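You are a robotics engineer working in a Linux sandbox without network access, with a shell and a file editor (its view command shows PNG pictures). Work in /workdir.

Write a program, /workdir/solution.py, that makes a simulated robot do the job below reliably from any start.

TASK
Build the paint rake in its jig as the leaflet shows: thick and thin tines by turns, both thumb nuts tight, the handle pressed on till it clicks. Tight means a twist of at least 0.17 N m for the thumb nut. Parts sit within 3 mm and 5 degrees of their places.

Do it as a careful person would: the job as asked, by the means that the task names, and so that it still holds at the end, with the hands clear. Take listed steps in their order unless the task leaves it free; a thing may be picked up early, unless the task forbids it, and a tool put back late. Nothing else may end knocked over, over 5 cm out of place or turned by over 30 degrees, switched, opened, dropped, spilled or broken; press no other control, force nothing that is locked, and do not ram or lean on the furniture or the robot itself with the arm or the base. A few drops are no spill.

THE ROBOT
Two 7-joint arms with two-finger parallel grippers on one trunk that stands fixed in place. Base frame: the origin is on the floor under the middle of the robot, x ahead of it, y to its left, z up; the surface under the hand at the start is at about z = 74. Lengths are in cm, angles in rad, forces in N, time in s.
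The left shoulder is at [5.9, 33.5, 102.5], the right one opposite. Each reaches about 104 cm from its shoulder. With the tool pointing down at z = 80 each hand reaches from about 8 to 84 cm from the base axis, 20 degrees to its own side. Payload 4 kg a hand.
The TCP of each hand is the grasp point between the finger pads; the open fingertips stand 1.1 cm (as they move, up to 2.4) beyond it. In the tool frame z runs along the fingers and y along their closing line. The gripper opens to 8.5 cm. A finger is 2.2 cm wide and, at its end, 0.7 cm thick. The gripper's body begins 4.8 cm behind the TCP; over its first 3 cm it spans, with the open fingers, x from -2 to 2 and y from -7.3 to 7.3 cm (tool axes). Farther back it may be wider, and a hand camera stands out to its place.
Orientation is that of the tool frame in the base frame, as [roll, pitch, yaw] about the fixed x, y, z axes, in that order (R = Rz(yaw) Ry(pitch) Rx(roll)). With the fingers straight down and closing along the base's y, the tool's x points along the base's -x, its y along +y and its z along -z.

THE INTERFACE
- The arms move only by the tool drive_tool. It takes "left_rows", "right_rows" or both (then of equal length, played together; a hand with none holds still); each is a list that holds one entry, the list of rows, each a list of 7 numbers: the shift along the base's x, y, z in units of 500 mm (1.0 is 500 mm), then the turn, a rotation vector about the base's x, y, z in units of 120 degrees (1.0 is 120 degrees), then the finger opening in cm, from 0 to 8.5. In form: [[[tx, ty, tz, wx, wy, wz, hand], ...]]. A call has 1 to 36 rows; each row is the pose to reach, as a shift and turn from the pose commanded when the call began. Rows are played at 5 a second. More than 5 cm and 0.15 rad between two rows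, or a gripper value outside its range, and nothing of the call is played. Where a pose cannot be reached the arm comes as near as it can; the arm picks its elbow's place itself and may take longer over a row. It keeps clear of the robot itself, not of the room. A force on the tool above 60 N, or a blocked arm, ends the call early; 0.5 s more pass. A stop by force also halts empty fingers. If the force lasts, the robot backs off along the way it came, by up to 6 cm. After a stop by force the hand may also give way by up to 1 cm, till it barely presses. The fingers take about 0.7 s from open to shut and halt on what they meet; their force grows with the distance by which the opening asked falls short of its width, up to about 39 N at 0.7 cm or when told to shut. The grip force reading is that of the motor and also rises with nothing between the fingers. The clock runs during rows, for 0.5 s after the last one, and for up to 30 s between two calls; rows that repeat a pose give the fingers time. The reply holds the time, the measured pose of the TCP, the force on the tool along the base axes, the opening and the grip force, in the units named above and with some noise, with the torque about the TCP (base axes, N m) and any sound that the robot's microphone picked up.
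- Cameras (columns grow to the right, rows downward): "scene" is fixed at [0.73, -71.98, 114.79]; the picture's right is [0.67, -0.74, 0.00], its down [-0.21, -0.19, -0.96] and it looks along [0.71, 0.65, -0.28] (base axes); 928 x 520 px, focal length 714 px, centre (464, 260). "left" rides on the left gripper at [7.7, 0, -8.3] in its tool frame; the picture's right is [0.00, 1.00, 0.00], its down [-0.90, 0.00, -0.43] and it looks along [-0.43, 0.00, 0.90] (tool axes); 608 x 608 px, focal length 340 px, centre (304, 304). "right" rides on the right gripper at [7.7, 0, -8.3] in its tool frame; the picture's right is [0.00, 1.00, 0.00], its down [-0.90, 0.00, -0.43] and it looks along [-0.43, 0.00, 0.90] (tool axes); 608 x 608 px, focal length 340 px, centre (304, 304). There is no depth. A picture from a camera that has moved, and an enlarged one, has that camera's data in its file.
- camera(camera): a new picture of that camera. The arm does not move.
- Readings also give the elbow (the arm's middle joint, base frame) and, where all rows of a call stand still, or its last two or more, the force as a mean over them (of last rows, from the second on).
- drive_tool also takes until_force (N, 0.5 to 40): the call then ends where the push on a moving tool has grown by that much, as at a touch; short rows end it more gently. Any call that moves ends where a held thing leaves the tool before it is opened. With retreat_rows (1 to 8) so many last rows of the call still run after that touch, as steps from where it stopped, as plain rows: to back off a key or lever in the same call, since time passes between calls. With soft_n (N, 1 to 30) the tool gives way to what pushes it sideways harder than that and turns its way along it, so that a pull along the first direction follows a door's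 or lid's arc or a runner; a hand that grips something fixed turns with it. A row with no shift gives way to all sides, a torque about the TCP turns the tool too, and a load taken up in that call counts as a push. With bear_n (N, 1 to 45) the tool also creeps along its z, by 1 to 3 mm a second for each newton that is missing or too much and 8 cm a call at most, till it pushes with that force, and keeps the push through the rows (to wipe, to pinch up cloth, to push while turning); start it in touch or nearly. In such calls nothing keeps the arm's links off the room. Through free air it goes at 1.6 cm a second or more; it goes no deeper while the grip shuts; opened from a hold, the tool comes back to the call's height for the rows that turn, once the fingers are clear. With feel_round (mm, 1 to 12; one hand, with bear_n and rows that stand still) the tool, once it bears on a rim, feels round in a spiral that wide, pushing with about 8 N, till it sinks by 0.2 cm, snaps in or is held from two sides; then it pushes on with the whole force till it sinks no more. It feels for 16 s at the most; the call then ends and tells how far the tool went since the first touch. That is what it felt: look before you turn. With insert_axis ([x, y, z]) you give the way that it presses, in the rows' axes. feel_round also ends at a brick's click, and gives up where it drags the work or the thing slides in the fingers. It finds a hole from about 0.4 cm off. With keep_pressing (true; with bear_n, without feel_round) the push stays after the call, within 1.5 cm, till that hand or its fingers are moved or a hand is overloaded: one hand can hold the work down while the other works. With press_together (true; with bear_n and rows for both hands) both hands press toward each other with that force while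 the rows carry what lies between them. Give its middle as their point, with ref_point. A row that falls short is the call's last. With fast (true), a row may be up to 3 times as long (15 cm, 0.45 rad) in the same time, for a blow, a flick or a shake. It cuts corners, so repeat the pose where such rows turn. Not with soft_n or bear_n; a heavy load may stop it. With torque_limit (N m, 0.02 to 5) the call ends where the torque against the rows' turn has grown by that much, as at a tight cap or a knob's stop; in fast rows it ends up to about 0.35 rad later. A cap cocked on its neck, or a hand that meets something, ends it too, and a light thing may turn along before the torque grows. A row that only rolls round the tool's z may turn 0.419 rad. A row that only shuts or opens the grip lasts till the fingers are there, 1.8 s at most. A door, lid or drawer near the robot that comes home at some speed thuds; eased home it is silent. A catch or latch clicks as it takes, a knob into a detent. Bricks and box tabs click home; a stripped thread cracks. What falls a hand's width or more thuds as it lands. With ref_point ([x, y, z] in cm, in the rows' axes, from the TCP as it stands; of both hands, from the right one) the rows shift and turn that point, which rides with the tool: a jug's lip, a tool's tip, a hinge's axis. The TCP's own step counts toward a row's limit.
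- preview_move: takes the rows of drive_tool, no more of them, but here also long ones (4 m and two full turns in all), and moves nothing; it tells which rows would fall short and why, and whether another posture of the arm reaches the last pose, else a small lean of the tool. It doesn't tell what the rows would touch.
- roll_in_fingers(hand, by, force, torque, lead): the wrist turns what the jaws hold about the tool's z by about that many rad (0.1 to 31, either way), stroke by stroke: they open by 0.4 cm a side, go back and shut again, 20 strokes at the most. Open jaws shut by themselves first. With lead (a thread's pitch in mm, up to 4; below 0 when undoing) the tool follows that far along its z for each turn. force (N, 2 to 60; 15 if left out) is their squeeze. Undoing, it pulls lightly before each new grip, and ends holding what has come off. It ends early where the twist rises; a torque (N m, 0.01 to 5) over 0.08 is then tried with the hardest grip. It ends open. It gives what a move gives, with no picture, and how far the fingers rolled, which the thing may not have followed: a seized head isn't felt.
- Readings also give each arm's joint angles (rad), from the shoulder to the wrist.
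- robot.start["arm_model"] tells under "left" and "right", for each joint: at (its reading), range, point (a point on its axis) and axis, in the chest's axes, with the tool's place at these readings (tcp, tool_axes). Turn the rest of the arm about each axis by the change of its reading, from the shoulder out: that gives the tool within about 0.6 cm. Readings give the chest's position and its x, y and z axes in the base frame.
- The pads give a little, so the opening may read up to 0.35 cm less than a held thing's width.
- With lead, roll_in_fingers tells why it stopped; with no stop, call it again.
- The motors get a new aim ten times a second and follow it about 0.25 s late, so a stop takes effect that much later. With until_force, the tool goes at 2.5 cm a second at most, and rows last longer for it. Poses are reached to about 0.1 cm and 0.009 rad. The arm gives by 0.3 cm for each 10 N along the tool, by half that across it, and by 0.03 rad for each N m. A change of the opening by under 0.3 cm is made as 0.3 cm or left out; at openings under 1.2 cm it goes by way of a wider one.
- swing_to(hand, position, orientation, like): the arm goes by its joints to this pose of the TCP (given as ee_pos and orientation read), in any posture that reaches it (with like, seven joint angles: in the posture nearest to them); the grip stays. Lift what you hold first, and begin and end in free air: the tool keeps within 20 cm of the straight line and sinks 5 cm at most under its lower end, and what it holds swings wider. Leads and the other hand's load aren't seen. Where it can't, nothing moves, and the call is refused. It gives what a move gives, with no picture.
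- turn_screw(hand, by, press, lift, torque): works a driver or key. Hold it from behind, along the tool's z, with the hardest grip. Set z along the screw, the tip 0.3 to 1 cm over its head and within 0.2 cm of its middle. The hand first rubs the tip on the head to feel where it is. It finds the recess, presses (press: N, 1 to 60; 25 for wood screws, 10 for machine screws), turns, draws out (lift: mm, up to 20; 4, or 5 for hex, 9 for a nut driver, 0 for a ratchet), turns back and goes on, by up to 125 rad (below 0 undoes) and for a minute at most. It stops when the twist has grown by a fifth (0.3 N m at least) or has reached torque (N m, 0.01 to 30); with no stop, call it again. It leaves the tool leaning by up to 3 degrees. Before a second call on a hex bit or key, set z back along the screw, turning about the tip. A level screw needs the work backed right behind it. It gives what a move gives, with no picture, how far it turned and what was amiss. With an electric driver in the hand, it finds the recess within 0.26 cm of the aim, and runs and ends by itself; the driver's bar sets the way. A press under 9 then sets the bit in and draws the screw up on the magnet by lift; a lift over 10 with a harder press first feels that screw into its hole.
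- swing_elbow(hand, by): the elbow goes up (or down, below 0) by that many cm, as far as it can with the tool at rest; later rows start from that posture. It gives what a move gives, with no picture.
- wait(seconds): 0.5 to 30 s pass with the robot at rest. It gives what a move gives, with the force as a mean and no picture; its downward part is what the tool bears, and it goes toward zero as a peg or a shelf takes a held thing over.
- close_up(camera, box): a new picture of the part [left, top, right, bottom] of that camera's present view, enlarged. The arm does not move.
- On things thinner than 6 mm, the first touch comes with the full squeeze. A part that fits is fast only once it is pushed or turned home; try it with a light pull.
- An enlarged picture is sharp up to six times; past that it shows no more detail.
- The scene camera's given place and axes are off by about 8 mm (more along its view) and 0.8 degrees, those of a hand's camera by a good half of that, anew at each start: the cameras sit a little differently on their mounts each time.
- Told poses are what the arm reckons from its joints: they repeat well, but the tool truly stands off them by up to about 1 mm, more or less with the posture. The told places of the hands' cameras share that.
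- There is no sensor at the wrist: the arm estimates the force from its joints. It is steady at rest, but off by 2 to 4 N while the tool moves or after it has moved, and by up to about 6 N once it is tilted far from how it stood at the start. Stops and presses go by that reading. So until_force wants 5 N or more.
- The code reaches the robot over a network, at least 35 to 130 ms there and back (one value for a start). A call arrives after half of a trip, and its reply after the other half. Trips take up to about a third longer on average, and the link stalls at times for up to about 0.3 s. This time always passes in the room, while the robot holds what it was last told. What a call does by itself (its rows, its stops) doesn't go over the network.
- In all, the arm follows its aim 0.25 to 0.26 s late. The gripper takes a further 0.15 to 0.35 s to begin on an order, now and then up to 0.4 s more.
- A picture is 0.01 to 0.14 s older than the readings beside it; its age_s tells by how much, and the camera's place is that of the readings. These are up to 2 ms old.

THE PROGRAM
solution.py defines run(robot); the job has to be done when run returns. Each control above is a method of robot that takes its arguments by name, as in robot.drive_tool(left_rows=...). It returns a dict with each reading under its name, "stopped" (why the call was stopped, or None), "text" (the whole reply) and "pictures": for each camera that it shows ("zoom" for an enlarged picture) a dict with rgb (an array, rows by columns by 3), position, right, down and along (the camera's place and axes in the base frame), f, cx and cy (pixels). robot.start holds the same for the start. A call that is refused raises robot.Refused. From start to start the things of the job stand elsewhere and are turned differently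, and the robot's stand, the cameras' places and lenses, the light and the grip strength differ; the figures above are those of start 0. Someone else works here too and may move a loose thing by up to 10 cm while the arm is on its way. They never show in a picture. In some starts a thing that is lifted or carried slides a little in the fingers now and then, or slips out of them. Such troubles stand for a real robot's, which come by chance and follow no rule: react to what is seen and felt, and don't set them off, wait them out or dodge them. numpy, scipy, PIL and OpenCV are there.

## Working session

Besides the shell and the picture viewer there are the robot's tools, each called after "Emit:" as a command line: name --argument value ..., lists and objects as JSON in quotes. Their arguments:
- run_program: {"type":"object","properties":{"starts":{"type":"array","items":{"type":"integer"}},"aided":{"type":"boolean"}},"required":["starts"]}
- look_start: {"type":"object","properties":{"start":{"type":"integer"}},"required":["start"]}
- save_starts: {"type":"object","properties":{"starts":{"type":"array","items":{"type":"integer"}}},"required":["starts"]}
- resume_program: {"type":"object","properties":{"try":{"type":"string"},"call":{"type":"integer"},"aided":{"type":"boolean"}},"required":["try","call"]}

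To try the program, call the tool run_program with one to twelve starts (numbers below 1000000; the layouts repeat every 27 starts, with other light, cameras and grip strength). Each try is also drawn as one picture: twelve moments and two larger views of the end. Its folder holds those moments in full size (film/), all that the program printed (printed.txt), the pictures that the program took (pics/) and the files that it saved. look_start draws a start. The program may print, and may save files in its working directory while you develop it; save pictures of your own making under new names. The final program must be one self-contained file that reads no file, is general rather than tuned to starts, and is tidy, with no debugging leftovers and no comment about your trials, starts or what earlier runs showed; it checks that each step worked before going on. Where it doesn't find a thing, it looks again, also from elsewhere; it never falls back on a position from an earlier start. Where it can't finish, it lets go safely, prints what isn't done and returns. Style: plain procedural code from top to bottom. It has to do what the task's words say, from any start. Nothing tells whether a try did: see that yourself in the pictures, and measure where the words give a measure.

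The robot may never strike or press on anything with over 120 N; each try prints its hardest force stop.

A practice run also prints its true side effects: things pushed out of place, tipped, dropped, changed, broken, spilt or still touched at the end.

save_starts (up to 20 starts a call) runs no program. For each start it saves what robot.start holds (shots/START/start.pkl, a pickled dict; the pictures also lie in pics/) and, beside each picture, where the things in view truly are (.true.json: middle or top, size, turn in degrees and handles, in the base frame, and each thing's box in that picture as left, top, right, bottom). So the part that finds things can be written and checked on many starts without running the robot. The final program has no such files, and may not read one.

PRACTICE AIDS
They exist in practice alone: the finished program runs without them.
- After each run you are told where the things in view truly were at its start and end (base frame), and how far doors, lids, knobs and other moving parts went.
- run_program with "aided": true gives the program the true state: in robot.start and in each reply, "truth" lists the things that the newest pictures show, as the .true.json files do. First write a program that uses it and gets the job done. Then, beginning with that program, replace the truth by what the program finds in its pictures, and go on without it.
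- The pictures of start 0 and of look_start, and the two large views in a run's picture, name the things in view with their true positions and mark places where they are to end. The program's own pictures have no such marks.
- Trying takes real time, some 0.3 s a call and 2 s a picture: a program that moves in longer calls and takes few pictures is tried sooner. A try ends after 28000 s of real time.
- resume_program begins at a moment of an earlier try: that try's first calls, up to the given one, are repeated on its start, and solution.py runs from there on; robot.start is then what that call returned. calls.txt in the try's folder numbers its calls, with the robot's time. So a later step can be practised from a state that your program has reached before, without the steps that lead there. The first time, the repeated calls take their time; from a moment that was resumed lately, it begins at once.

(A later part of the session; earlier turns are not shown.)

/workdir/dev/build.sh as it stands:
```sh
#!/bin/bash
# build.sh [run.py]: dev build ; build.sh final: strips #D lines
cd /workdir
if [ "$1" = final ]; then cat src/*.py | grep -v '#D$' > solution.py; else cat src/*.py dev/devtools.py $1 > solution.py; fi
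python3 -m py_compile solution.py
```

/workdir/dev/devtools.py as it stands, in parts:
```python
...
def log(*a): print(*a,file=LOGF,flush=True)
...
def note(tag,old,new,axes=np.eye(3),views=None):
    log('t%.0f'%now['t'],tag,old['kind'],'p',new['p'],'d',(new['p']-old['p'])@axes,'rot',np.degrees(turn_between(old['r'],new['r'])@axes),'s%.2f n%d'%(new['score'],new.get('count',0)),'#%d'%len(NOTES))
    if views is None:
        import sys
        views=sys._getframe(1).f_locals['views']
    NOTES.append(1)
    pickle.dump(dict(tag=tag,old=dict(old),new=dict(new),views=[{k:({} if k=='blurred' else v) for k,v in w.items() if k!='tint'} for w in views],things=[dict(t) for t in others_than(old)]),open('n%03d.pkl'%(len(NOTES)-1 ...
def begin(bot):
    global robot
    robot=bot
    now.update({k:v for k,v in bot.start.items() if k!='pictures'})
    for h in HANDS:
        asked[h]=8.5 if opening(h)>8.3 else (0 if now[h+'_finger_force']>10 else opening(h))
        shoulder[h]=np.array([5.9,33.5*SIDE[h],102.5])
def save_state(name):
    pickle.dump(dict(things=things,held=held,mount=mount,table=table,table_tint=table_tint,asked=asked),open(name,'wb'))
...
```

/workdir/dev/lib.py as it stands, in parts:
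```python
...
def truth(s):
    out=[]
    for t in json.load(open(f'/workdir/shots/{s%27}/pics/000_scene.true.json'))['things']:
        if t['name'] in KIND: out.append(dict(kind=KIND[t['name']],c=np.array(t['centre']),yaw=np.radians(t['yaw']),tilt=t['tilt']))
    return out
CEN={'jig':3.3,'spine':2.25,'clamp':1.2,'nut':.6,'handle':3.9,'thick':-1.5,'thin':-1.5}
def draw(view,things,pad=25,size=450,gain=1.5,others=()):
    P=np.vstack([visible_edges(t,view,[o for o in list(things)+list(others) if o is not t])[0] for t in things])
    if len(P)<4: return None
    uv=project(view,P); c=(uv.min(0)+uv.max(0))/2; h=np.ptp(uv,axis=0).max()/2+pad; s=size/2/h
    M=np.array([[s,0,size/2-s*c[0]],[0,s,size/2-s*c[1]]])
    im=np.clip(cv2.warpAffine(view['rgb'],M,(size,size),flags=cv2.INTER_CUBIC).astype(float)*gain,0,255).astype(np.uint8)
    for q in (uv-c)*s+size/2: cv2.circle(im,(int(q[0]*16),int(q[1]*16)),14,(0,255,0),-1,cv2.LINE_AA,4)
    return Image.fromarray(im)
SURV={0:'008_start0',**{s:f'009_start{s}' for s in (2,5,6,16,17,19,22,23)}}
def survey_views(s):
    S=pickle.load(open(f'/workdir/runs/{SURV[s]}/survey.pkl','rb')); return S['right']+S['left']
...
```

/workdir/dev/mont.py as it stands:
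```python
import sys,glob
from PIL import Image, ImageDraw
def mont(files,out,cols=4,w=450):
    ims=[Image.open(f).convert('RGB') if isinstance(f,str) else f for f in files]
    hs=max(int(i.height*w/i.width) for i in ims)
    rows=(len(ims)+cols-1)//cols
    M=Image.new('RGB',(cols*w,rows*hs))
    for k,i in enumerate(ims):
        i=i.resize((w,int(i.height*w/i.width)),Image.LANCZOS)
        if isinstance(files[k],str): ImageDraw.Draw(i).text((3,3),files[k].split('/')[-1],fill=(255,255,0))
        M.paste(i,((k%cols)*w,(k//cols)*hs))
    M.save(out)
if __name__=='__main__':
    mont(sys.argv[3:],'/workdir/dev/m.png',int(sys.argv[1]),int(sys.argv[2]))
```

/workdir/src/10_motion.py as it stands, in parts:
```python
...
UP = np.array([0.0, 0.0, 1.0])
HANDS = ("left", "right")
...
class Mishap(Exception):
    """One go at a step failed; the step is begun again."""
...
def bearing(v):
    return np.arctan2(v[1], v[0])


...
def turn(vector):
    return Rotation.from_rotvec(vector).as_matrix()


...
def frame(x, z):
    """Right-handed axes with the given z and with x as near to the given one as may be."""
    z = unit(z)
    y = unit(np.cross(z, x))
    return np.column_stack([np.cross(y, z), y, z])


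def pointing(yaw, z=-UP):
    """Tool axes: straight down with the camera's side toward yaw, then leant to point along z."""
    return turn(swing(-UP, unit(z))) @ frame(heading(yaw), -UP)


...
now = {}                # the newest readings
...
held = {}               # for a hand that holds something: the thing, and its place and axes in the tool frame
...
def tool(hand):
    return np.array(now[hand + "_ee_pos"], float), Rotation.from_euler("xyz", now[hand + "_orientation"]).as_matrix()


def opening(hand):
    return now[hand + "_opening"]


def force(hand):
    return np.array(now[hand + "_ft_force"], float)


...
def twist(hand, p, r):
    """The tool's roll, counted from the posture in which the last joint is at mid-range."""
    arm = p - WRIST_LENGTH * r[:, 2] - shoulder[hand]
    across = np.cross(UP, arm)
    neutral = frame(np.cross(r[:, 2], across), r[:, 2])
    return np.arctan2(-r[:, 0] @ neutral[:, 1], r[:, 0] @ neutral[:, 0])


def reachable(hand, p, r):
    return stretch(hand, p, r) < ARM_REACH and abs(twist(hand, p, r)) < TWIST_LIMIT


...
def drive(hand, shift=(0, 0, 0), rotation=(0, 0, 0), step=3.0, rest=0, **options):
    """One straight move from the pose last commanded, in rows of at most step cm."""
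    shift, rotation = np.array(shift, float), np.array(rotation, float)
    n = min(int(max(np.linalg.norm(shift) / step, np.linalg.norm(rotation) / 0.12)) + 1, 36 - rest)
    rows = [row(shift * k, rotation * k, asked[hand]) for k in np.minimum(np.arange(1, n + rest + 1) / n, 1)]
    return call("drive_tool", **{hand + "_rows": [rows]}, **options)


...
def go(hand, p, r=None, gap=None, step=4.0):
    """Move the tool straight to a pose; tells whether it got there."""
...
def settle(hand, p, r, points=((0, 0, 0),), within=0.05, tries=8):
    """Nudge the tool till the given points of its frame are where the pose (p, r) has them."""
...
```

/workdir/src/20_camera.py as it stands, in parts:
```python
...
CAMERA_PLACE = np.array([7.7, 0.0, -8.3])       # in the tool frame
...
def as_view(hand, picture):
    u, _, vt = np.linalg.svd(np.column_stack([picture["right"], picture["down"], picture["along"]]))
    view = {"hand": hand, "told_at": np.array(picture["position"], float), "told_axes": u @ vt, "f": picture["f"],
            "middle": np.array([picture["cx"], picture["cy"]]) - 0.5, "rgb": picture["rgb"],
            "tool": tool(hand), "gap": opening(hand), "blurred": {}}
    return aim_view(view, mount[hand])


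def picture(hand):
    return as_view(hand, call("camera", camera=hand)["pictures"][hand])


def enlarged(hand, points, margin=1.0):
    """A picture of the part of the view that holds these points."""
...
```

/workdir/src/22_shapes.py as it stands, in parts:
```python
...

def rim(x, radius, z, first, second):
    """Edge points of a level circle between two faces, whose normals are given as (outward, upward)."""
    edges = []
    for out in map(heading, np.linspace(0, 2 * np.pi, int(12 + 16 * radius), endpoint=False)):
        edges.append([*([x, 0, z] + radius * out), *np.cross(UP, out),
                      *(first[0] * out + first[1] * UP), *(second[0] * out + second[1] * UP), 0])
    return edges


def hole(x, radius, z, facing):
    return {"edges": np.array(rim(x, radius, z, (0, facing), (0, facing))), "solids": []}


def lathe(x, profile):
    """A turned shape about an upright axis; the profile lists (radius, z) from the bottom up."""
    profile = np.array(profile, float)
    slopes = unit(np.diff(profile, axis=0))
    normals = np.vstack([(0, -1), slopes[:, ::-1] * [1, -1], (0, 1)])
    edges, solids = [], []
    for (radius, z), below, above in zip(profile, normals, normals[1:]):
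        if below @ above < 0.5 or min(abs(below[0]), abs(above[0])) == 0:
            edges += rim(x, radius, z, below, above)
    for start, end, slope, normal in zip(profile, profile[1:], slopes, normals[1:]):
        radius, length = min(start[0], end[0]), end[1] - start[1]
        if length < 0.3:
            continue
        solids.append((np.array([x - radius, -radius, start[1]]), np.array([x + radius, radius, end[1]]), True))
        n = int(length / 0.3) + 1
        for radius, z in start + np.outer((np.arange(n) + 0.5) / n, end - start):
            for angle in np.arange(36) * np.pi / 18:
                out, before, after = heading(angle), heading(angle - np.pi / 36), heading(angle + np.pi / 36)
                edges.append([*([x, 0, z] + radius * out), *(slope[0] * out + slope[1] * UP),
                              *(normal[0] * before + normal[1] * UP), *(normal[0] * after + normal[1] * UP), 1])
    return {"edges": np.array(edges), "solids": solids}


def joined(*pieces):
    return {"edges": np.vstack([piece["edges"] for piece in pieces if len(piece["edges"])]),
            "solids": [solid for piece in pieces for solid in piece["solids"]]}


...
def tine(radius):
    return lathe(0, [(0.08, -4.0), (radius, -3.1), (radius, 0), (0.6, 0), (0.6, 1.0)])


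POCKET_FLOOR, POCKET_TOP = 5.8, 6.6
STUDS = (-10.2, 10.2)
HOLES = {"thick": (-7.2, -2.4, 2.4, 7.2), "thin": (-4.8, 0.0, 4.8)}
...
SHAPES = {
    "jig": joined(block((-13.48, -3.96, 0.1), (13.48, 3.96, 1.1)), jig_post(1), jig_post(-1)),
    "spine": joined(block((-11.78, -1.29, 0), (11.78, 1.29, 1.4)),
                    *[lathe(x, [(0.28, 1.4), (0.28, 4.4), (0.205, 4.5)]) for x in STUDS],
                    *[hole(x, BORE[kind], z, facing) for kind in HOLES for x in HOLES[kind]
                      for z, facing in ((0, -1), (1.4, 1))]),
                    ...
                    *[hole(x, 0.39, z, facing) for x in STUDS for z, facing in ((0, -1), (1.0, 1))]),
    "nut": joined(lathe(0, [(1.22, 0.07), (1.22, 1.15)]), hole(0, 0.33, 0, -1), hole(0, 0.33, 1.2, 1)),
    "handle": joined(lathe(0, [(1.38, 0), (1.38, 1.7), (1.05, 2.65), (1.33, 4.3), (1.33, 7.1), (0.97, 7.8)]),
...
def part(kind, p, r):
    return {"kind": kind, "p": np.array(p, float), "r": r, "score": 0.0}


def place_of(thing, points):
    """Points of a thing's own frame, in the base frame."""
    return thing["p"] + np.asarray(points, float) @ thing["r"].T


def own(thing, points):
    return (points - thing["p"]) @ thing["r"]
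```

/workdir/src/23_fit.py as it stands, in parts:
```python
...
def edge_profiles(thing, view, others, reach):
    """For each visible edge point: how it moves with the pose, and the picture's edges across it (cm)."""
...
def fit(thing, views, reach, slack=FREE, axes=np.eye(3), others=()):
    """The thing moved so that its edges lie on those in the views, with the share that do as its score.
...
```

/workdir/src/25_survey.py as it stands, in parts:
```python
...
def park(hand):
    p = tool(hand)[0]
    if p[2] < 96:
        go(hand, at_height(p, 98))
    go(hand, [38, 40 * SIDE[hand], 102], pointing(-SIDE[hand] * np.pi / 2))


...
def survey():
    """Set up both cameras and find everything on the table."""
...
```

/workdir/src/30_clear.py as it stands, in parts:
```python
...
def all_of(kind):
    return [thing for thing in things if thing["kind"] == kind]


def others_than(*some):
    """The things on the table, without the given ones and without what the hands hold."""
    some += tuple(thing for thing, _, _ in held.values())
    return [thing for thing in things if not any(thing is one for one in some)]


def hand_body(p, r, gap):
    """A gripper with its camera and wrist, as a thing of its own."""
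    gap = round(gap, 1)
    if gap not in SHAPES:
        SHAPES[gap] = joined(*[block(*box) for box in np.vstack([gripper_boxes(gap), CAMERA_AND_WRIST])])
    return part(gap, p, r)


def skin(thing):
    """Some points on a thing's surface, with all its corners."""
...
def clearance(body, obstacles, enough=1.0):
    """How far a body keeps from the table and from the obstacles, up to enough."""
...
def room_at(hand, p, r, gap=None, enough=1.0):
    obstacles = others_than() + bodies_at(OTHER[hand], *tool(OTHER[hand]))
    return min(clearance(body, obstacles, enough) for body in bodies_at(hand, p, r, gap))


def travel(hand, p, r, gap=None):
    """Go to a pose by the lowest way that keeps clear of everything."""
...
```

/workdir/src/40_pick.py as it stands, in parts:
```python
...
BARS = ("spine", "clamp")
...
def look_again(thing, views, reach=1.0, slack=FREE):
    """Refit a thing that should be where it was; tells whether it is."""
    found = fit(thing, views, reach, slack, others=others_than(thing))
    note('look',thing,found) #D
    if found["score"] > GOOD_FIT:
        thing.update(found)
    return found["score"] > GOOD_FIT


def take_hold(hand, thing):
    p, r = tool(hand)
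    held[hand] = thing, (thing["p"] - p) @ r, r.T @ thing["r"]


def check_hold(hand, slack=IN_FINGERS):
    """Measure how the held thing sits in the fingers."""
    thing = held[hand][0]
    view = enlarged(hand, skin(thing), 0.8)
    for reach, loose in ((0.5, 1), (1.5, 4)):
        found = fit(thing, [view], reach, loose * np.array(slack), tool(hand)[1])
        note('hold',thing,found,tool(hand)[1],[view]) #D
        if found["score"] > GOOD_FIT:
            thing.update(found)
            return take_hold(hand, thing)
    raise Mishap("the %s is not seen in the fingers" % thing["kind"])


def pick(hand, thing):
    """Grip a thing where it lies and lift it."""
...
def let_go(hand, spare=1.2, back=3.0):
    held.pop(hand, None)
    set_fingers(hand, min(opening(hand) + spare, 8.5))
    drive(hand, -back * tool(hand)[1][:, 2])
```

View /workdir/dev/m.png

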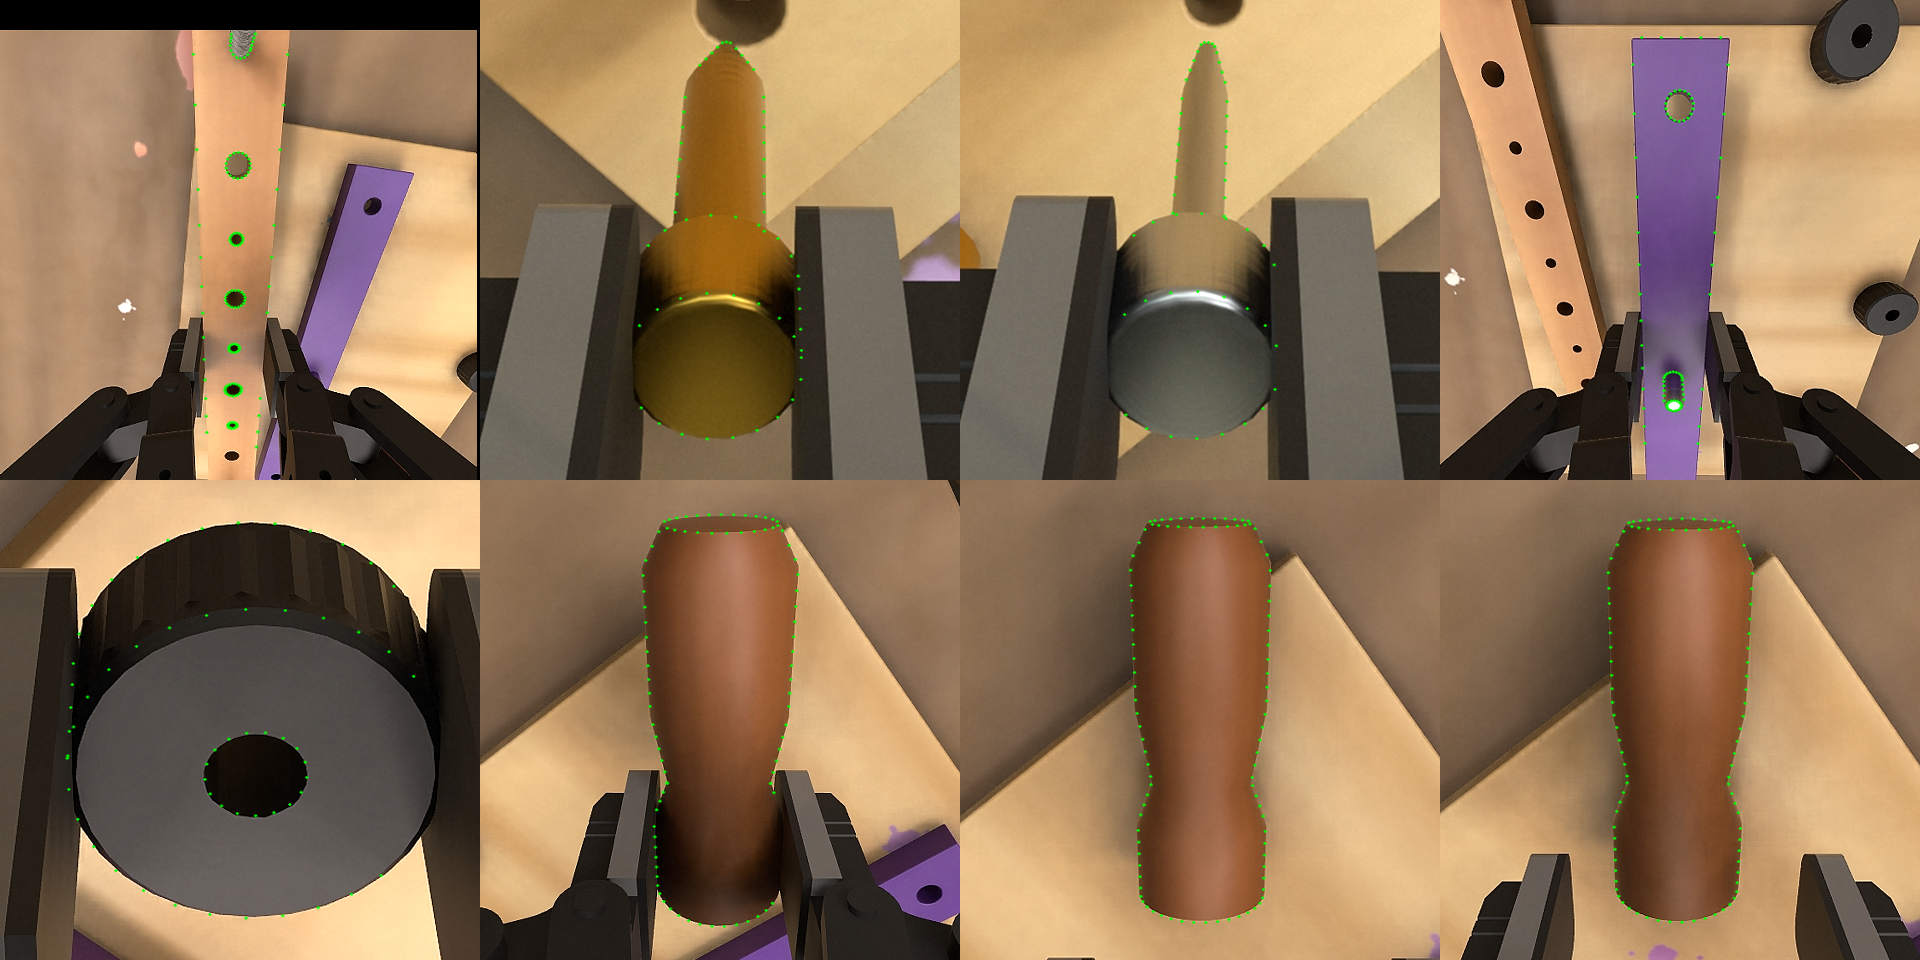

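```bash
cd /workdir; python3 - <<'E'
s=open('src/22_shapes.py').read()
s=s.replace('''def rim(x, radius, z, first, second):''','''def rim(x, radius, z, first, second, smooth=False):''')
s=s.replace("int(12 + 16 * radius)","int(18 + 16 * radius)")
s=s.replace("*(second[0] * out + second[1] * UP), 0])","*(second[0] * out + second[1] * UP), smooth])")
s=s.replace('''        if below @ above < 0.5 or min(abs(below[0]), abs(above[0])) == 0:
            edges += rim(x, radius, z, below, above)
''','''        edges += rim(x, radius, z, below, above, smooth=below[0] * above[0] != 0)
''')
s=s.replace("[(1.22, 0.07), (1.22, 1.15)]","[(1.13, 0), (1.215, 0.08), (1.215, 1.12), (1.13, 1.2)]")
s=s.replace("(0.6, 0), (0.6, 1.0)])","(0.6, 0), (0.6, 0.94), (0.55, 1.0)])")
open('src/22_shapes.py','w').write(s)
s=open('src/40_pick.py').read()
s=s.replace("others=others_than(thing))\n    note('look'","others=[other for other in things if other is not thing])\n    note('look'")
open('src/40_pick.py','w').write(s)
E
cat > src/50_seat.py <<'E'


# ---------------------------------------------------------------- setting a part into its place

# For each kind: what it goes onto, at which height of that, and how far over its seat it first meets it.
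SEATS = {"spine": ("jig", POCKET_FLOOR, 0.8), "thick": ("spine", 1.4, 4.0), "thin": ("spine", 1.4, 4.0),
         "clamp": ("spine", 2.4, 2.1), "nut": ("spine", 3.4, 1.1), "handle": ("clamp", 1.0, 1.4)}
LEADS = {"spine": [(-11, 0, 0), (11, 0, 0)], "clamp": [(x, 0, 0) for x in STUDS], "nut": [(0, 0, 0)],
         "thick": [(0, 0, -4)], "thin": [(0, 0, -4)], "handle": [(0, 0, 0)]}
HOVER = 0.5


def seat_of(kind, along):
    """A part of that kind as it would sit in its place."""
    base = all_of(SEATS[kind][0])[0]
    return part(kind, place_of(base, (along, 0, SEATS[kind][1])), base["r"])


def tool_for(hand, seat, like):
    """The pose, with axes like the given ones, that has the held thing in the seat."""
    _, grip_p, grip_r = held[hand]
    x = like @ grip_r[:, 0]
    if seat["kind"] in BARS:
        x = seat["r"][:, 0] * np.sign(x @ seat["r"][:, 0])
    r = frame(x, seat["r"][:, 2]) @ grip_r.T
    return seat["p"] - r @ grip_p, r


def seating_axes(hand, seat):
    """The tool's axes that suit the seat best."""
    across = bearing(seat["r"][:, 0])
    choices = []
    for yaw in across + np.arange(0, 2 * np.pi, np.pi / 4 if seat["kind"] in ("nut", "handle") else np.pi):
        p, r = tool_for(hand, seat, pointing(yaw))
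        high = p + UP * (SEATS[seat["kind"]][2] + 2)
        room = clearance(hand_body(high, r, opening(hand) + 1), others_than())
        if reachable(hand, high, r) and room > 0.5:
            choices.append((abs(twist(hand, p, r)) + 0.01 * r[0, 0], len(choices), r))
    if not choices:
        raise Mishap("the place of the %s is out of reach" % seat["kind"])
    return min(choices)[2]


def line_up(hand, along):
    """Hold the part just over its place; gives the tool's pose with the part seated."""
    kind = held[hand][0]["kind"]
    base, lift = all_of(SEATS[kind][0])[0], SEATS[kind][2] + HOVER
    seat = seat_of(kind, along)
    p, r = tool_for(hand, seat, seating_axes(hand, seat))
    shown = place_of(seat, LEADS[kind]) + UP * SEATS[kind][2]
    offsets = [(-4, 3, -8), (1, -3, -2)] if kind in BARS else [(-7, 0, -3), (0, 5, -2), (0, -5, -2)]
    views = []
    for q in [p + UP * lift + r @ offset for offset in offsets]:
        if len(views) < 1 + (kind in BARS) and reachable(hand, q, r) and room_at(hand, q, r) > 0.8:
            travel(hand, q, r)
            views.append(enlarged(hand, shown, 3))
            see_base(base, views)
    for _ in range(3):
        p, r = tool_for(hand, seat_of(kind, along), r)
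        travel(hand, p + UP * lift, r)
        settle(hand, p + UP * lift, r, held[hand][1] + LEADS[kind] @ held[hand][2].T, 0.1, 2)
        before = own(seat_of(kind, along), place_of(held[hand][0], LEADS[kind]))
        view = check_hold(hand)
        if kind not in BARS:
            see_base(base, views + [view])
        if abs(own(seat_of(kind, along), place_of(held[hand][0], LEADS[kind])) - before).max() < 0.2:
            break
    p, r = tool_for(hand, seat_of(kind, along), r)
    miss = settle(hand, p + UP * lift, r, held[hand][1] + LEADS[kind] @ held[hand][2].T, 0.03)
    log('settled',round(miss,3)) #D
    return p, r


def see_base(base, views):
    if not look_again(base, views, 0.6, (0.4, 0.4, 0.1, 0.01, 0.01, 0.03)):
        raise Mishap("the %s is not where it was" % base["kind"])


def short_of(hand, p):
    return tool(hand)[0][2] - p[2]


def set_in(hand, along):
    """Lower the held part into its place and let it go."""
    kind = held[hand][0]["kind"]
    for attempt in range(4):
        p, r = line_up(hand, along)
        drive(hand, -UP * (short_of(hand, p) + 0.1), step=0.2, until_force=8)
        log('short',short_of(hand,p),(tool(hand)[0]-p)@r,force(hand)) #D
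        if short_of(hand, p) < 0.25:
            return let_go(hand, 1.0, 4.0)
        drive(hand, UP * (SEATS[kind][2] + HOVER + 0.3 - short_of(hand, p)))
    raise Mishap("the %s does not go into its place" % kind)


def sits_right(hand, thing, along, within=0.15):
    """Look whether a part sits in its place."""
    seat = seat_of(thing["kind"], along)
    thing.update(p=seat["p"], r=seat["r"])
    p, r = tool(hand)
    views = [enlarged(hand, skin(thing), 1.0)]
    for offset in ((-6, 0, -1), (0, 5, -1), (0, -5, -1)):
        if len(views) < 2 and reachable(hand, p + r @ offset, r) and room_at(hand, p + r @ offset, r) > 0.8:
            travel(hand, p + r @ offset, r)
            views.append(enlarged(hand, skin(thing), 1.0))
    if not look_again(thing, views, 0.8, (0.3, 0.3, 0.5, 0.03, 0.03, 0.03)):
        return False
    return abs(thing["p"] - seat["p"]).max() < within + 0.1 and thing["r"][:, 2] @ seat["r"][:, 2] > np.cos(0.06)
E
python3 - <<'E'
s=open('/workdir/src/40_pick.py').read()
s=s.replace('''            return take_hold(hand, thing)
''','''            take_hold(hand, thing)
            return view
''').replace('''"""Measure how the held thing sits in the fingers."""''','''"""Measure how the held thing sits in the fingers; gives the picture."""''')
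open('/workdir/src/40_pick.py','w').write(s)
E
cat > dev/r1.py <<'E'
def run(bot):
    begin(bot)
    survey()
    todo=[(all_of('spine')[0],'right',0)]+[(t,'left',x) for k in HOLES for t,x in zip(all_of(k),HOLES[k])]+[(all_of('clamp')[0],'right',0)]
    last='right'
    for t,hand,x in todo:
        if hand!=last: park(last)
        last=hand
        try:
            log('=====',t['kind'],x)
            pick(hand,t)
            set_in(hand,x)
            log('sits',sits_right(hand,t,x))
        except Mishap as e:
            log('MISHAP',e); break
    park(last)
    save_state('state.pkl')
E
dev/build.sh dev/r1.py
```

```text
(no output)
```

Emit:
run_program --starts '[1]'

```text
start 1: the program ran to its end; ended at 224 s after 178 calls; force stops 0; side effects: rk tine7 is still touched; picture: runs/011_start1/film.png
truly, at the start (base frame, cm): rake jig middle [55.8, -0.8, 77.3], turned 17.0 degrees; rake spine middle [55.3, -23.1, 77.1], turned 102.0 degrees; thick tine middle [57.5, 26.4, 77.6], turned -90.0 degrees; thin tine middle [62.5, 39.6, 77.6], turned -90.0 degrees; thick tine middle [57.5, 39.6, 77.6], turned -90.0 degrees; thin tine middle [62.5, 30.8, 77.6], turned -90.0 degrees; thick tine middle [62.5, 35.2, 77.6], turned -90.0 degrees; thin tine middle [57.5, 30.8, 77.6], turned -90.0 degrees; thick tine middle [57.5, 35.2, 77.6], turned -90.0 degrees; clamp bar middle [61.1, -26.8, 76.1], turned -86.0 degrees; thumb nut middle [66.4, -14.0, 75.5], turned 169.0 degrees; thumb nut middle [71.7, -24.6, 75.5], turned 132.0 degrees; rake handle middle [72.0, -35.8, 76.3], turned -33.0 degrees; parts board middle [60.5, 33.0, 76.5], turned -90.0 degrees; parts board middle [62.8, -26.6, 74.4], turned -86.0 degrees
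truly, at the end (base frame, cm): rake jig middle [55.8, -0.8, 77.3], turned 17.0 degrees; rake spine middle [55.7, -0.9, 82.0], turned 17.0 degrees; thick tine middle [48.8, -3.1, 79.7], turned -28.0 degrees; thin tine middle [62.5, 39.6, 77.6], turned -90.0 degrees; thick tine middle [57.5, 39.6, 77.6], turned -90.0 degrees; thin tine middle [62.5, 30.8, 77.6], turned -90.0 degrees; thick tine middle [62.5, 35.2, 77.6], turned -90.0 degrees; thin tine middle [57.5, 30.8, 77.6], turned -90.0 degrees; thick tine middle [38.0, 39.6, 97.9], turned -135.0 degrees; clamp bar middle [61.1, -26.8, 76.1], turned -86.0 degrees; thumb nut middle [66.4, -13.9, 75.5], turned 169.0 degrees; thumb nut middle [71.7, -24.6, 75.5], turned 132.0 degrees; rake handle middle [72.2, -35.5, 76.2], turned 51.0 degrees; parts board middle [60.5, 33.0, 76.5], turned -90.0 degrees; parts board middle [62.8, -26.6, 74.4], turned -86.0 degrees; paint-stained t-shirt middle [66.0, 58.5, 79.4], its own corners (two of the hem, then the upper outer ends) [[68.1, 67.9, 74.2], [67.7, 64.2, 74.1], [58.2, 68.4, 76.1], [64.4, 68.0, 74.2]], the middle of its top edge [66.1, 53.6, 83.9], 12% lying open
```

```bash
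cd /workdir; cat runs/011_start1/log.txt | cut -c1-170
```

```text
===== spine 0
t80 look spine p [ 55.33 -23.23  74.86] d [ 0.01 -0.01  0.01] rot [ 0.11  0.4  -0.04] s0.89 n309 #0
t81 look spine p [ 55.35 -23.21  74.86] d [0.02 0.02 0.  ] rot [-0.03 -0.21 -0.02] s0.89 n562 #1
  call drive_tool {'until_force': 8} t 86.0 right [ 55.36 -23.15  77.36] F [ 1.  -0.1 -0.1] op 4.19  []
t90 hold spine p [ 55.37 -23.23  77.81] d [ 0.09  0.05 -0.04] rot [ 0.53  0.08 -0.1 ] s0.88 n178 #2
t92 look jig p [55.75 -0.94 73.9 ] d [-0.   -0.09  0.02] rot [0.16 0.07 0.04] s0.80 n50 #3
t94 look jig p [55.8  -0.97 73.95] d [ 0.04 -0.03  0.05] rot [-0.21 -0.09  0.02] s0.52 n180 #4
t95 hold spine p [55.96 -1.02 81.06] d [0.2  0.11 0.03] rot [0.51 0.01 0.01] s0.89 n188 #5
t96 hold spine p [55.73 -0.96 81.01] d [-0.05 -0.04  0.04] rot [-0.4  -0.1  -0.01] s0.89 n189 #6
settled 0.113
  call drive_tool {'until_force': 8} t 103.8 right [55.61 -0.76 82.33] F [ 0.  -0.9  1.6] op 2.59  []
short 0.005317646508970597 [ 0.04 -0.09 -0.01] [ 0.  -0.9  1.6]
t107 look spine p [55.83 -0.89 79.76] d [0.04 0.08 0.01] rot [-0.1   0.19 -0.06] s0.90 n500 #7
sits True
===== thick -7.2
t114 look thick p [57.46 26.45 79.09] d [-0.   -0.03  0.08] rot [-0.34 -0.53  0.3 ] s0.82 n61 #8
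t115 look thick p [57.49 26.42 79.17] d [ 0.02 -0.03  0.08] rot [-1.02 -0.57  0.3 ] s0.85 n122 #9
  call drive_tool {'until_force': 8} t 118.6 left [57.52 26.42 81.76] F [ 1.3 -1.1  0.3] op 2.85  []
t122 hold thick p [57.64 26.46 84.32] d [ 0.12 -0.08 -0.1 ] rot [ 0.69 -2.21 -0.  ] s0.82 n84 #10
t124 look spine p [55.75 -0.71 79.76] d [-0.08  0.18 -0.  ] rot [ 0.01 -0.03 -0.08] s0.83 n53 #11
t127 hold thick p [48.98 -2.68 85.66] d [ 0.1  -0.07 -0.04] rot [ 0.    0.02 -0.  ] s0.81 n80 #12
t127 look spine p [55.76 -0.71 79.75] d [ 0.01 -0.   -0.01] rot [ 0.02 -0.02 -0.1 ] s0.86 n89 #13
settled 0.02
  call drive_tool {'until_force': 8} t 135.9 left [48.73 -3.04 83.87] F [ 0.8 -1.   0.7] op 1.22 stopped in row 24 (left hand): the force on the tool changed by as much a
short 0.2647862808869661 [-0.    0.07 -0.26] [ 0.8 -1.   0.7]
t140 look spine p [55.66 -0.74 79.75] d [-0.1  -0.02  0.  ] rot [ 0.01 -0.02  0.28] s0.83 n53 #14
t142 hold thick p [48.77 -2.86 85.57] d [-0.02  0.01  0.04] rot [-0.06 -0.11  0.  ] s0.82 n80 #15
t142 look spine p [55.65 -0.73 79.76] d [-0.01  0.01  0.02] rot [-0.06  0.07  0.2 ] s0.86 n90 #16
settled 0.05
  call drive_tool {'until_force': 8} t 154.0 left [48.72 -2.98 83.86] F [-0.9 -1.   5.1] op 1.22  []
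short 0.19429772555812974 [ 0.1  -0.02 -0.19] [-0.9 -1.   5.1]
t158 look thick p [48.72 -2.88 81.12] d [-0.06  0.01 -0.07] rot [-0.07  0.08  0.04] s0.83 n95 #17
sits True
===== thick -2.4
t161 look thick p [57.47 35.25 79.1 ] d [-0.   -0.01  0.07] rot [-0.91 -0.94 -0.1 ] s0.82 n61 #18
t163 look thick p [57.49 35.23 79.14] d [ 0.02 -0.02  0.04] rot [-0.35 -0.38 -0.18] s0.84 n122 #19
  call drive_tool {'until_force': 8} t 166.5 left [57.52 35.2  81.64] F [ 0.7 -1.1 -0.7] op 2.82  []
t171 hold thick p [57.6  35.25 84.31] d [ 0.1  -0.13 -0.13] rot [-0.04 -2.36  0.01] s0.80 n84 #20
t176 look spine p [55.68 -0.75 79.77] d [ 0.03 -0.03  0.01] rot [ 0.01 -0.09 -0.13] s0.86 n82 #21
t177 hold thick p [53.47 -1.43 85.77] d [ 0.1  -0.06 -0.11] rot [0.05 0.03 0.01] s0.79 n81 #22
t177 look spine p [55.67 -0.75 79.77] d [-0. -0.  0.] rot [-0.   -0.09 -0.01] s0.87 n104 #23
settled 0.026
  call drive_tool {'until_force': 8} t 185.1 left [53.23 -1.67 83.84] F [0.1 1.4 5.5] op 1.22  []
short 0.3036625130633581 [ 0.09  0.06 -0.3 ] [0.1 1.4 5.5]
t187 look spine p [55.7  -0.83 79.8 ] d [ 0.03 -0.08  0.03] rot [-0.01 -0.   -0.22] s0.86 n82 #24
t188 hold thick p [53.39 -1.5  85.74] d [ 0.04 -0.04  0.04] rot [-0.1  -0.15  0.01] s0.79 n79 #25
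t188 look spine p [55.68 -0.82 79.76] d [-0.02  0.01 -0.04] rot [-0.04  0.03  0.03] s0.82 n108 #26
settled 0.031
  call drive_tool {'until_force': 8} t 195.8 left [53.22 -1.75 83.85] F [1.  2.1 6. ] op 1.22  []
short 0.2900206377552479 [ 0.11  0.02 -0.29] [1.  2.1 6. ]
t198 look spine p [55.68 -0.86 79.79] d [ 0.   -0.04  0.03] rot [-0.    0.    0.01] s0.86 n83 #27
t199 hold thick p [53.43 -1.57 85.89] d [ 0.05  0.04 -0.03] rot [-0.08  1.97  0.02] s0.80 n79 #28
t199 look spine p [55.67 -0.85 79.76] d [-0.01  0.01 -0.03] rot [-0.01  0.03  0.01] s0.83 n107 #29
settled 0.015
  call drive_tool {'until_force': 8} t 206.4 left [53.27 -1.62 83.85] F [1.8 1.  6.6] op 1.22  []
short 0.3075611921788095 [ 0.17 -0.08 -0.31] [1.8 1.  6.6]
t208 look spine p [55.66 -0.81 79.77] d [-0.01  0.04  0.01] rot [-0.    0.02 -0.04] s0.85 n65 #30
t210 hold thick p [53.36 -1.57 85.61] d [-0.02  0.01  0.04] rot [-0.15  3.73  0.02] s0.78 n76 #31
t210 look spine p [55.66 -0.81 79.76] d [ 0.   -0.01 -0.01] rot [ 0.01  0.01 -0.02] s0.84 n66 #32
t211 hold thick p [53.35 -1.46 85.66] d [-0.01 -0.01  0.01] rot [ 0.14  0.15 -0.01] s0.80 n76 #33
t211 look spine p [55.66 -0.81 79.75] d [-0.    0.01 -0.  ] rot [-0.03  0.14  0.05] s0.86 n76 #34
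settled 0.029
  call drive_tool {'until_force': 8} t 217.8 left [53.46 -1.63 83.86] F [1.2 1.  4.6] op 1.22  []
short 0.2532594577900369 [ 0.13  0.03 -0.27] [1.2 1.  4.6]
MISHAP the thick does not go into its place
```

```bash
cd /workdir; cat > dev/f8.py <<'E'
exec(open('/workdir/dev/lib.py').read())
ims=[]
for run,a in (('011_start1',10),('011_start1',22),('010_start1',8)):
    N=pickle.load(open(f'runs/{run}/n{a:03d}.pkl','rb'));v=N['views'][0]
    p,r=v['tool'];print((N['old']['p']-p)@r,(N['new']['p']-p)@r,v['f'])
    ims.append(draw(v,[N['new']],15,660,1.4))
mont(ims,'dev/m.png',3,660)
E
python3 dev/f8.py
```

```text
[-0.03  0.03  2.59] [ 0.09 -0.05  2.49] 1589.4
[ 0.18 -0.05  2.47] [ 0.28 -0.11  2.36] 1614.3
[-0.02  0.04  2.59] [ 0.03 -0.03  2.48] 1614.3
```

View /workdir/dev/m.png

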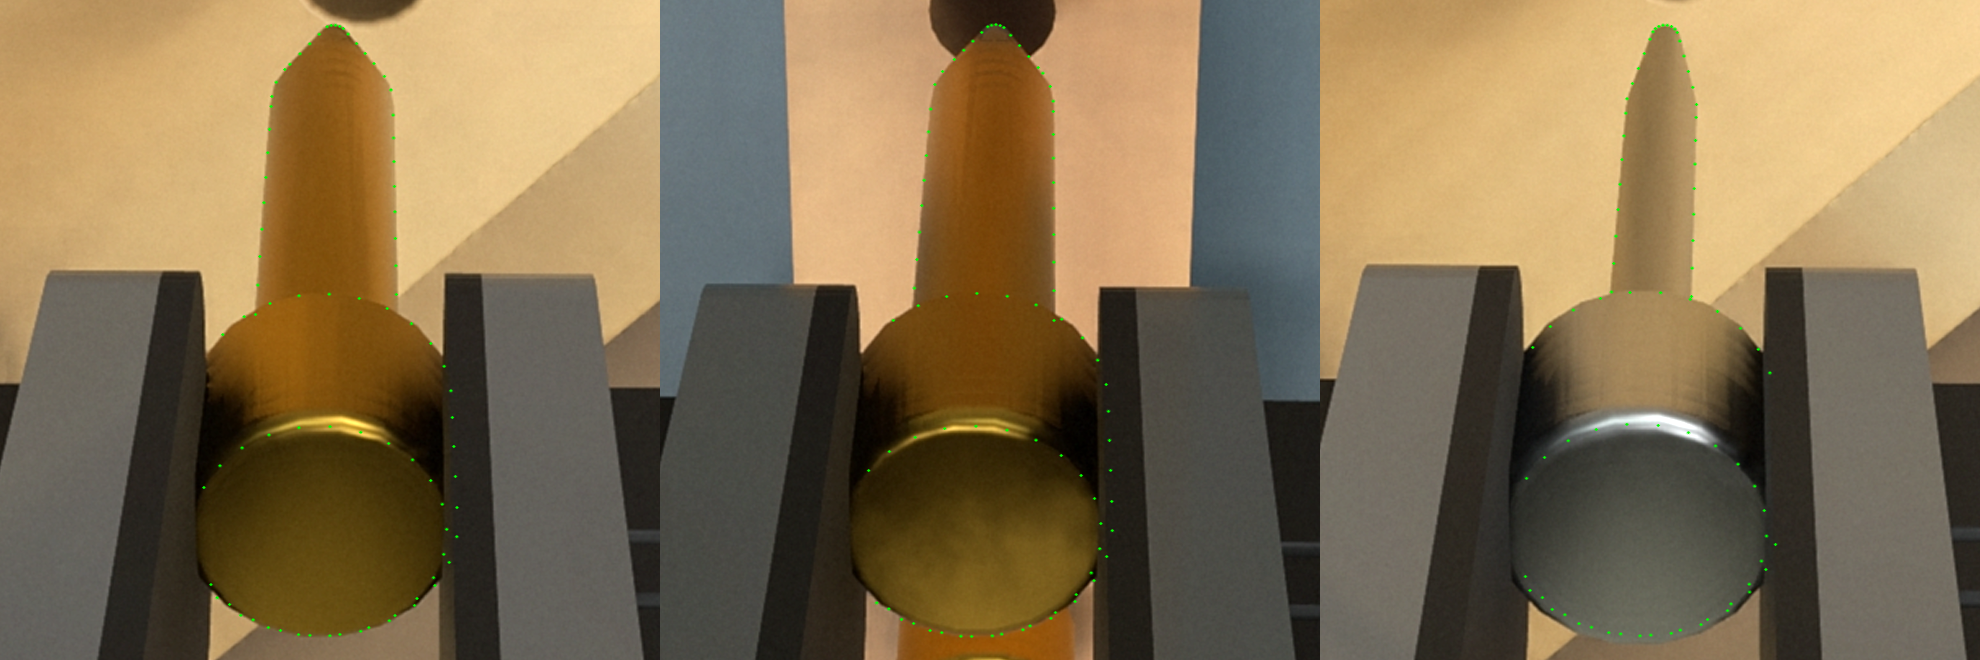

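```bash
cd /workdir; cat > dev/f9.py <<'E'
exec(open('/workdir/dev/lib.py').read())
def quality(th,views):
    f=[x for x in (edge_profiles(th,v,[],0.1) for v in views) if x]
    m,pl,st,no=(np.concatenate(c) for c in zip(*f))
    return (st*np.exp(-.5*(pl/0.008)**2)).max(1).mean()
def tune(kind,make,par,cases,step):
    def ev(par):
        SHAPES[kind]=make(**par);q=0;o=[]
        for v,z in cases:
            p,r=v['tool'];t=part(kind,p+r@[0,0,z],np.eye(3))
            t=fit(t,[v],0.3,(0.5,0.5,0.003,0.03,0.05,0.03),r);q+=quality(t,[v]);o.append(((t['p']-p)@r,np.degrees(t['r'][:,2]@r)[:2]))
        return q/len(cases),o
    for it in range(3):
        for k in par:
            par[k]=max((ev({**par,k:par[k]+d})[0],par[k]+d) for d in np.arange(-3,4)*step[k]*(1.5,1,.5)[it])[1]
    print(kind,{k:round(float(x),3) for k,x in par.items()},*ev(par))
    for v,z in cases:
        p,r=v['tool'];t=part(kind,p+r@[0,0,z],np.eye(3))
        for i in range(4): t=fit(t,[v],0.3,(1,0.5,1,0.03,0.3,0.03),r)
        print('   free',(t['p']-p)@r,z,np.degrees(t['r'][:,2]@r)[:2])
def view(run,a): return pickle.load(open(f'runs/{run}/n{a:03d}.pkl','rb'))['views'][0]
def tn(rs,zc,rt,rh,rc,ch): return lathe(0,[(rt,-4),(rs,zc),(rs,0),(rh,0),(rh,1-ch),(rc,1)])
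S=dict(rs=.004,zc=.03,rt=.008,rh=.006,rc=.008,ch=.015)
tune('thick',tn,dict(rs=.35,zc=-3.1,rt=.08,rh=.6,rc=.55,ch=.06),[(view('011_start1',10),2.65),(view('011_start1',12),2.65),(view('011_start1',22),2.63),(view('010_start1',5),2.58)],S)
tune('thin',tn,dict(rs=.2,zc=-3.1,rt=.08,rh=.6,rc=.55,ch=.06),[(view('010_start1',8),2.53)],S)
def nut(r,rc,h,ch): return joined(lathe(0,[(rc,0),(r,ch),(r,1.2-ch),(rc,1.2)]),hole(0,h,0,-1),hole(0,h,1.2,1))
tune('nut',nut,dict(r=1.215,rc=1.13,h=.33,ch=.08),[(view('010_start1',14),2.58)],dict(r=.008,rc=.008,h=.005,ch=.015))
E
python3 dev/f9.py
```

```text
thick {'rs': 0.358, 'zc': -3.1, 'rt': 0.096, 'rh': 0.621, 'rc': 0.562, 'ch': 0.075} 0.6874052858994917 [(array([-0.03, -0.06,  2.65]), array([0.01, 0.6 ])), (array([ 0.05, -0.13,  2.65]), array([-0.14,  0.57])), (array([ 0.09, -0.12,  2.63]), array([-0.55,  0.37])), (array([ 0.  , -0.04,  2.58]), array([0.21, 0.25]))]
   free [-0.03 -0.06  2.66] 2.65 [-0.02  0.59]
   free [ 0.07 -0.13  2.62] 2.65 [-0.04  0.55]
   free [ 0.18 -0.12  2.51] 2.63 [-0.03  0.22]
   free [ 0.01 -0.04  2.57] 2.58 [0.21 0.32]
thin {'rs': 0.204, 'zc': -3.1, 'rt': 0.088, 'rh': 0.624, 'rc': 0.574, 'ch': 0.06} 0.7104750682295348 [(array([-0.03, -0.05,  2.53]), array([ 0.48, -0.29]))]
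   free [-0.01 -0.05  2.5 ] 2.53 [ 0.58 -0.31]
nut {'r': 1.235, 'rc': 1.158, 'h': 0.333, 'ch': 0.087} 0.7680863663900838 [(array([-0.05,  0.2 ,  2.58]), array([ 0.6 , -0.09]))]
   free [-0.04  0.2   2.56] 2.58 [ 0.54 -0.16]
```

```bash
cd /workdir; cat > dev/f10.py <<'E'
exec(open('/workdir/dev/lib.py').read())
np.set_printoptions(precision=3)
for a in (0,1,2,3,4,5,6,8,9,10,11,12,14,15,22):
    v=pickle.load(open(f'runs/011_start1/n{a:03d}.pkl','rb'))['views'][-1];p,r=v['tool']
    A=r.T@v['told_axes']
    print(a,v['hand'],(v['told_at']-p)@r,Rotation.from_matrix(A).as_rotvec(),v['told_at'])
for s in (0,1,2):
    S=pickle.load(open(f'shots/{s}/start.pkl','rb'))
    for h in HANDS:
        now.update({k:v for k,v in S.items() if k!='pictures'});v=as_view(h,S['pictures'][h]);p,r=v['tool']
        print(h,(v['told_at']-p)@r,Rotation.from_matrix(r.T@v['told_axes']).as_rotvec(),S['pictures'][h]['right'],S[h+'_orientation'])
E
python3 dev/f10.py
```

```text
0 right [ 7.506  0.074 -8.242] [-0.348 -0.352  1.543] [ 53.78 -15.83  92.56]
1 right [ 7.535  0.056 -8.263] [-0.35  -0.35   1.543] [ 53.8  -15.77  88.58]
2 right [ 7.521  0.077 -8.297] [-0.349 -0.351  1.542] [ 53.8  -15.82  88.58]
3 right [ 7.71   0.192 -8.28 ] [-0.35  -0.349  1.542] [60.2  -2.35 99.81]
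4 right [ 7.71   0.172 -8.267] [-0.349 -0.35   1.543] [63.36  4.58 93.67]
5 right [ 7.717  0.185 -8.287] [-0.349 -0.348  1.543] [63.16  1.3  91.84]
6 right [ 7.688  0.13  -8.238] [-0.351 -0.349  1.543] [62.9   1.5  91.78]
8 left [ 7.601 -0.081 -8.31 ] [-0.352 -0.348  1.542] [62.9  21.14 96.87]
9 left [ 7.576 -0.069 -8.323] [-0.35  -0.347  1.542] [62.88 21.16 93.01]
10 left [ 7.592 -0.04  -8.295] [-0.349 -0.347  1.544] [62.96 21.15 95.09]
11 left [ 7.738 -0.072 -8.302] [-0.352 -0.348  1.544] [49.4  -2.79 99.44]
12 left [ 7.684 -0.109 -8.325] [-0.349 -0.348  1.543] [55.99 -0.37 96.5 ]
14 left [ 7.695 -0.095 -8.283] [-0.349 -0.35   1.542] [49.3  -2.58 99.45]
15 left [ 7.676 -0.09  -8.266] [-0.349 -0.35   1.543] [55.89 -0.58 96.33]
22 left [ 7.686 -0.083 -8.351] [-0.349 -0.35   1.543] [60.51  0.86 96.48]
left [ 7.77  -0.032 -8.32 ] [-0.348 -0.349  1.545] [ 0.002  1.    -0.   ] [-3.142, 0.0, -3.141]
right [ 7.55   0.105 -8.25 ] [-0.349 -0.348  1.545] [0.004 1.    0.001] [3.142, 0.0, 3.14]
left [ 7.71   0.119 -8.31 ] [-0.348 -0.35   1.543] [ 0.001  1.    -0.001] [-3.142, 0.0, 3.141]
right [ 7.6   -0.159 -8.29 ] [-0.348 -0.348  1.543] [-0.  1. -0.] [3.142, 0.0, -3.141]
left [ 7.613 -0.032 -8.305] [-0.349 -0.349  1.542] [-0.001  1.     0.002] [3.14, 0.002, -3.141]
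right [ 8.01  0.02 -8.19] [-0.351 -0.35   1.541] [0.001 1.    0.002] [3.14, 0.0, 3.14]
```

```bash
cd /workdir; cat > dev/f11.py <<'E'
exec(open('/workdir/dev/lib.py').read())
for s in SURV:
    V=survey_views(s);T=truth(s)
    for h,kinds in (('right',('nut','clamp','spine')),('left',('thick','thin'))):
        Vh=[v for v in V if v['hand']==h]
        W=np.array([v['told_at']-v['tool'][0]-v['tool'][1]@CAMERA_PLACE for v in Vh])
        E=[]
        rack=[]
        for t in T:
            if t['kind'] in kinds and t['tilt']==0:
                k=t['kind'];r=turn(UP*t['yaw'])
                if h=='left': rack=[part('rack',[t['c'][0],t['c'][1],74],np.eye(3))]
                f=fit(part(k,t['c']-UP*CEN[k],r),Vh,0.5,(1,1,1,.01,.01,.1),others=rack)
                if f['score']>.6:E.append(place_of(f,[0,0,CEN[k]])-t['c'])
        print(s,h,'w',W.mean(0),'sd',W.std(0),'err',np.mean(E,0))
E
python3 dev/f11.py
```

```text
0 right w [ 0.12  0.11 -0.03] sd [0.02 0.03 0.03] err [ 0.11  0.1  -0.  ]
0 left w [-0.09 -0.05 -0.01] sd [0.01 0.02 0.01] err [-0.08 -0.08 -0.02]
2 right w [-0.12  0.05 -0.09] sd [0.1  0.12 0.05] err [-0.08  0.02  0.05]
2 left w [ 0.09 -0.03 -0.  ] sd [0.01 0.02 0.03] err [0.13 0.05 0.03]
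5 right w [-0.14  0.15 -0.03] sd [0.02 0.03 0.01] err [-0.24  0.09  0.01]
5 left w [ 0.07 -0.08  0.01] sd [0.02 0.04 0.04] err [ 0.07 -0.08 -0.04]
6 right w [-0.07  0.19 -0.03] sd [0.02 0.03 0.01] err [-0.09  0.22  0.01]
6 left w [ 0.02 -0.12  0.  ] sd [0.02 0.02 0.02] err [ 0.07 -0.18 -0.06]
16 right w [ 0.   -0.15 -0.03] sd [0.01 0.02 0.02] err [ 0.01 -0.1  -0.06]
16 left w [ 0.    0.09 -0.13] sd [0.05 0.06 0.03] err [-0.03  0.07  0.09]
17 right w [-0.04 -0.17 -0.03] sd [0.03 0.04 0.02] err [-0.03 -0.16 -0.03]
17 left w [0.04 0.1  0.01] sd [0.02 0.02 0.03] err [0.06 0.09 0.05]
19 right w [ 0.13  0.03 -0.03] sd [0.03 0.02 0.03] err [0.12 0.   0.  ]
19 left w [-0.07  0.01  0.01] sd [0.02 0.03 0.02] err [-0.01 -0.04 -0.09]
22 right w [-0.2  -0.05 -0.03] sd [0.03 0.03 0.01] err [-0.2   0.03 -0.05]
22 left w [ 0.11 -0.   -0.02] sd [0.02 0.02 0.02] err [0.01 0.12 0.01]
23 right w [-0.16 -0.06 -0.03] sd [0.02 0.03 0.02] err [-0.09 -0.07 -0.01]
23 left w [0.08 0.01 0.  ] sd [0.03 0.03 0.02] err [ 0.03  0.02 -0.07]
```

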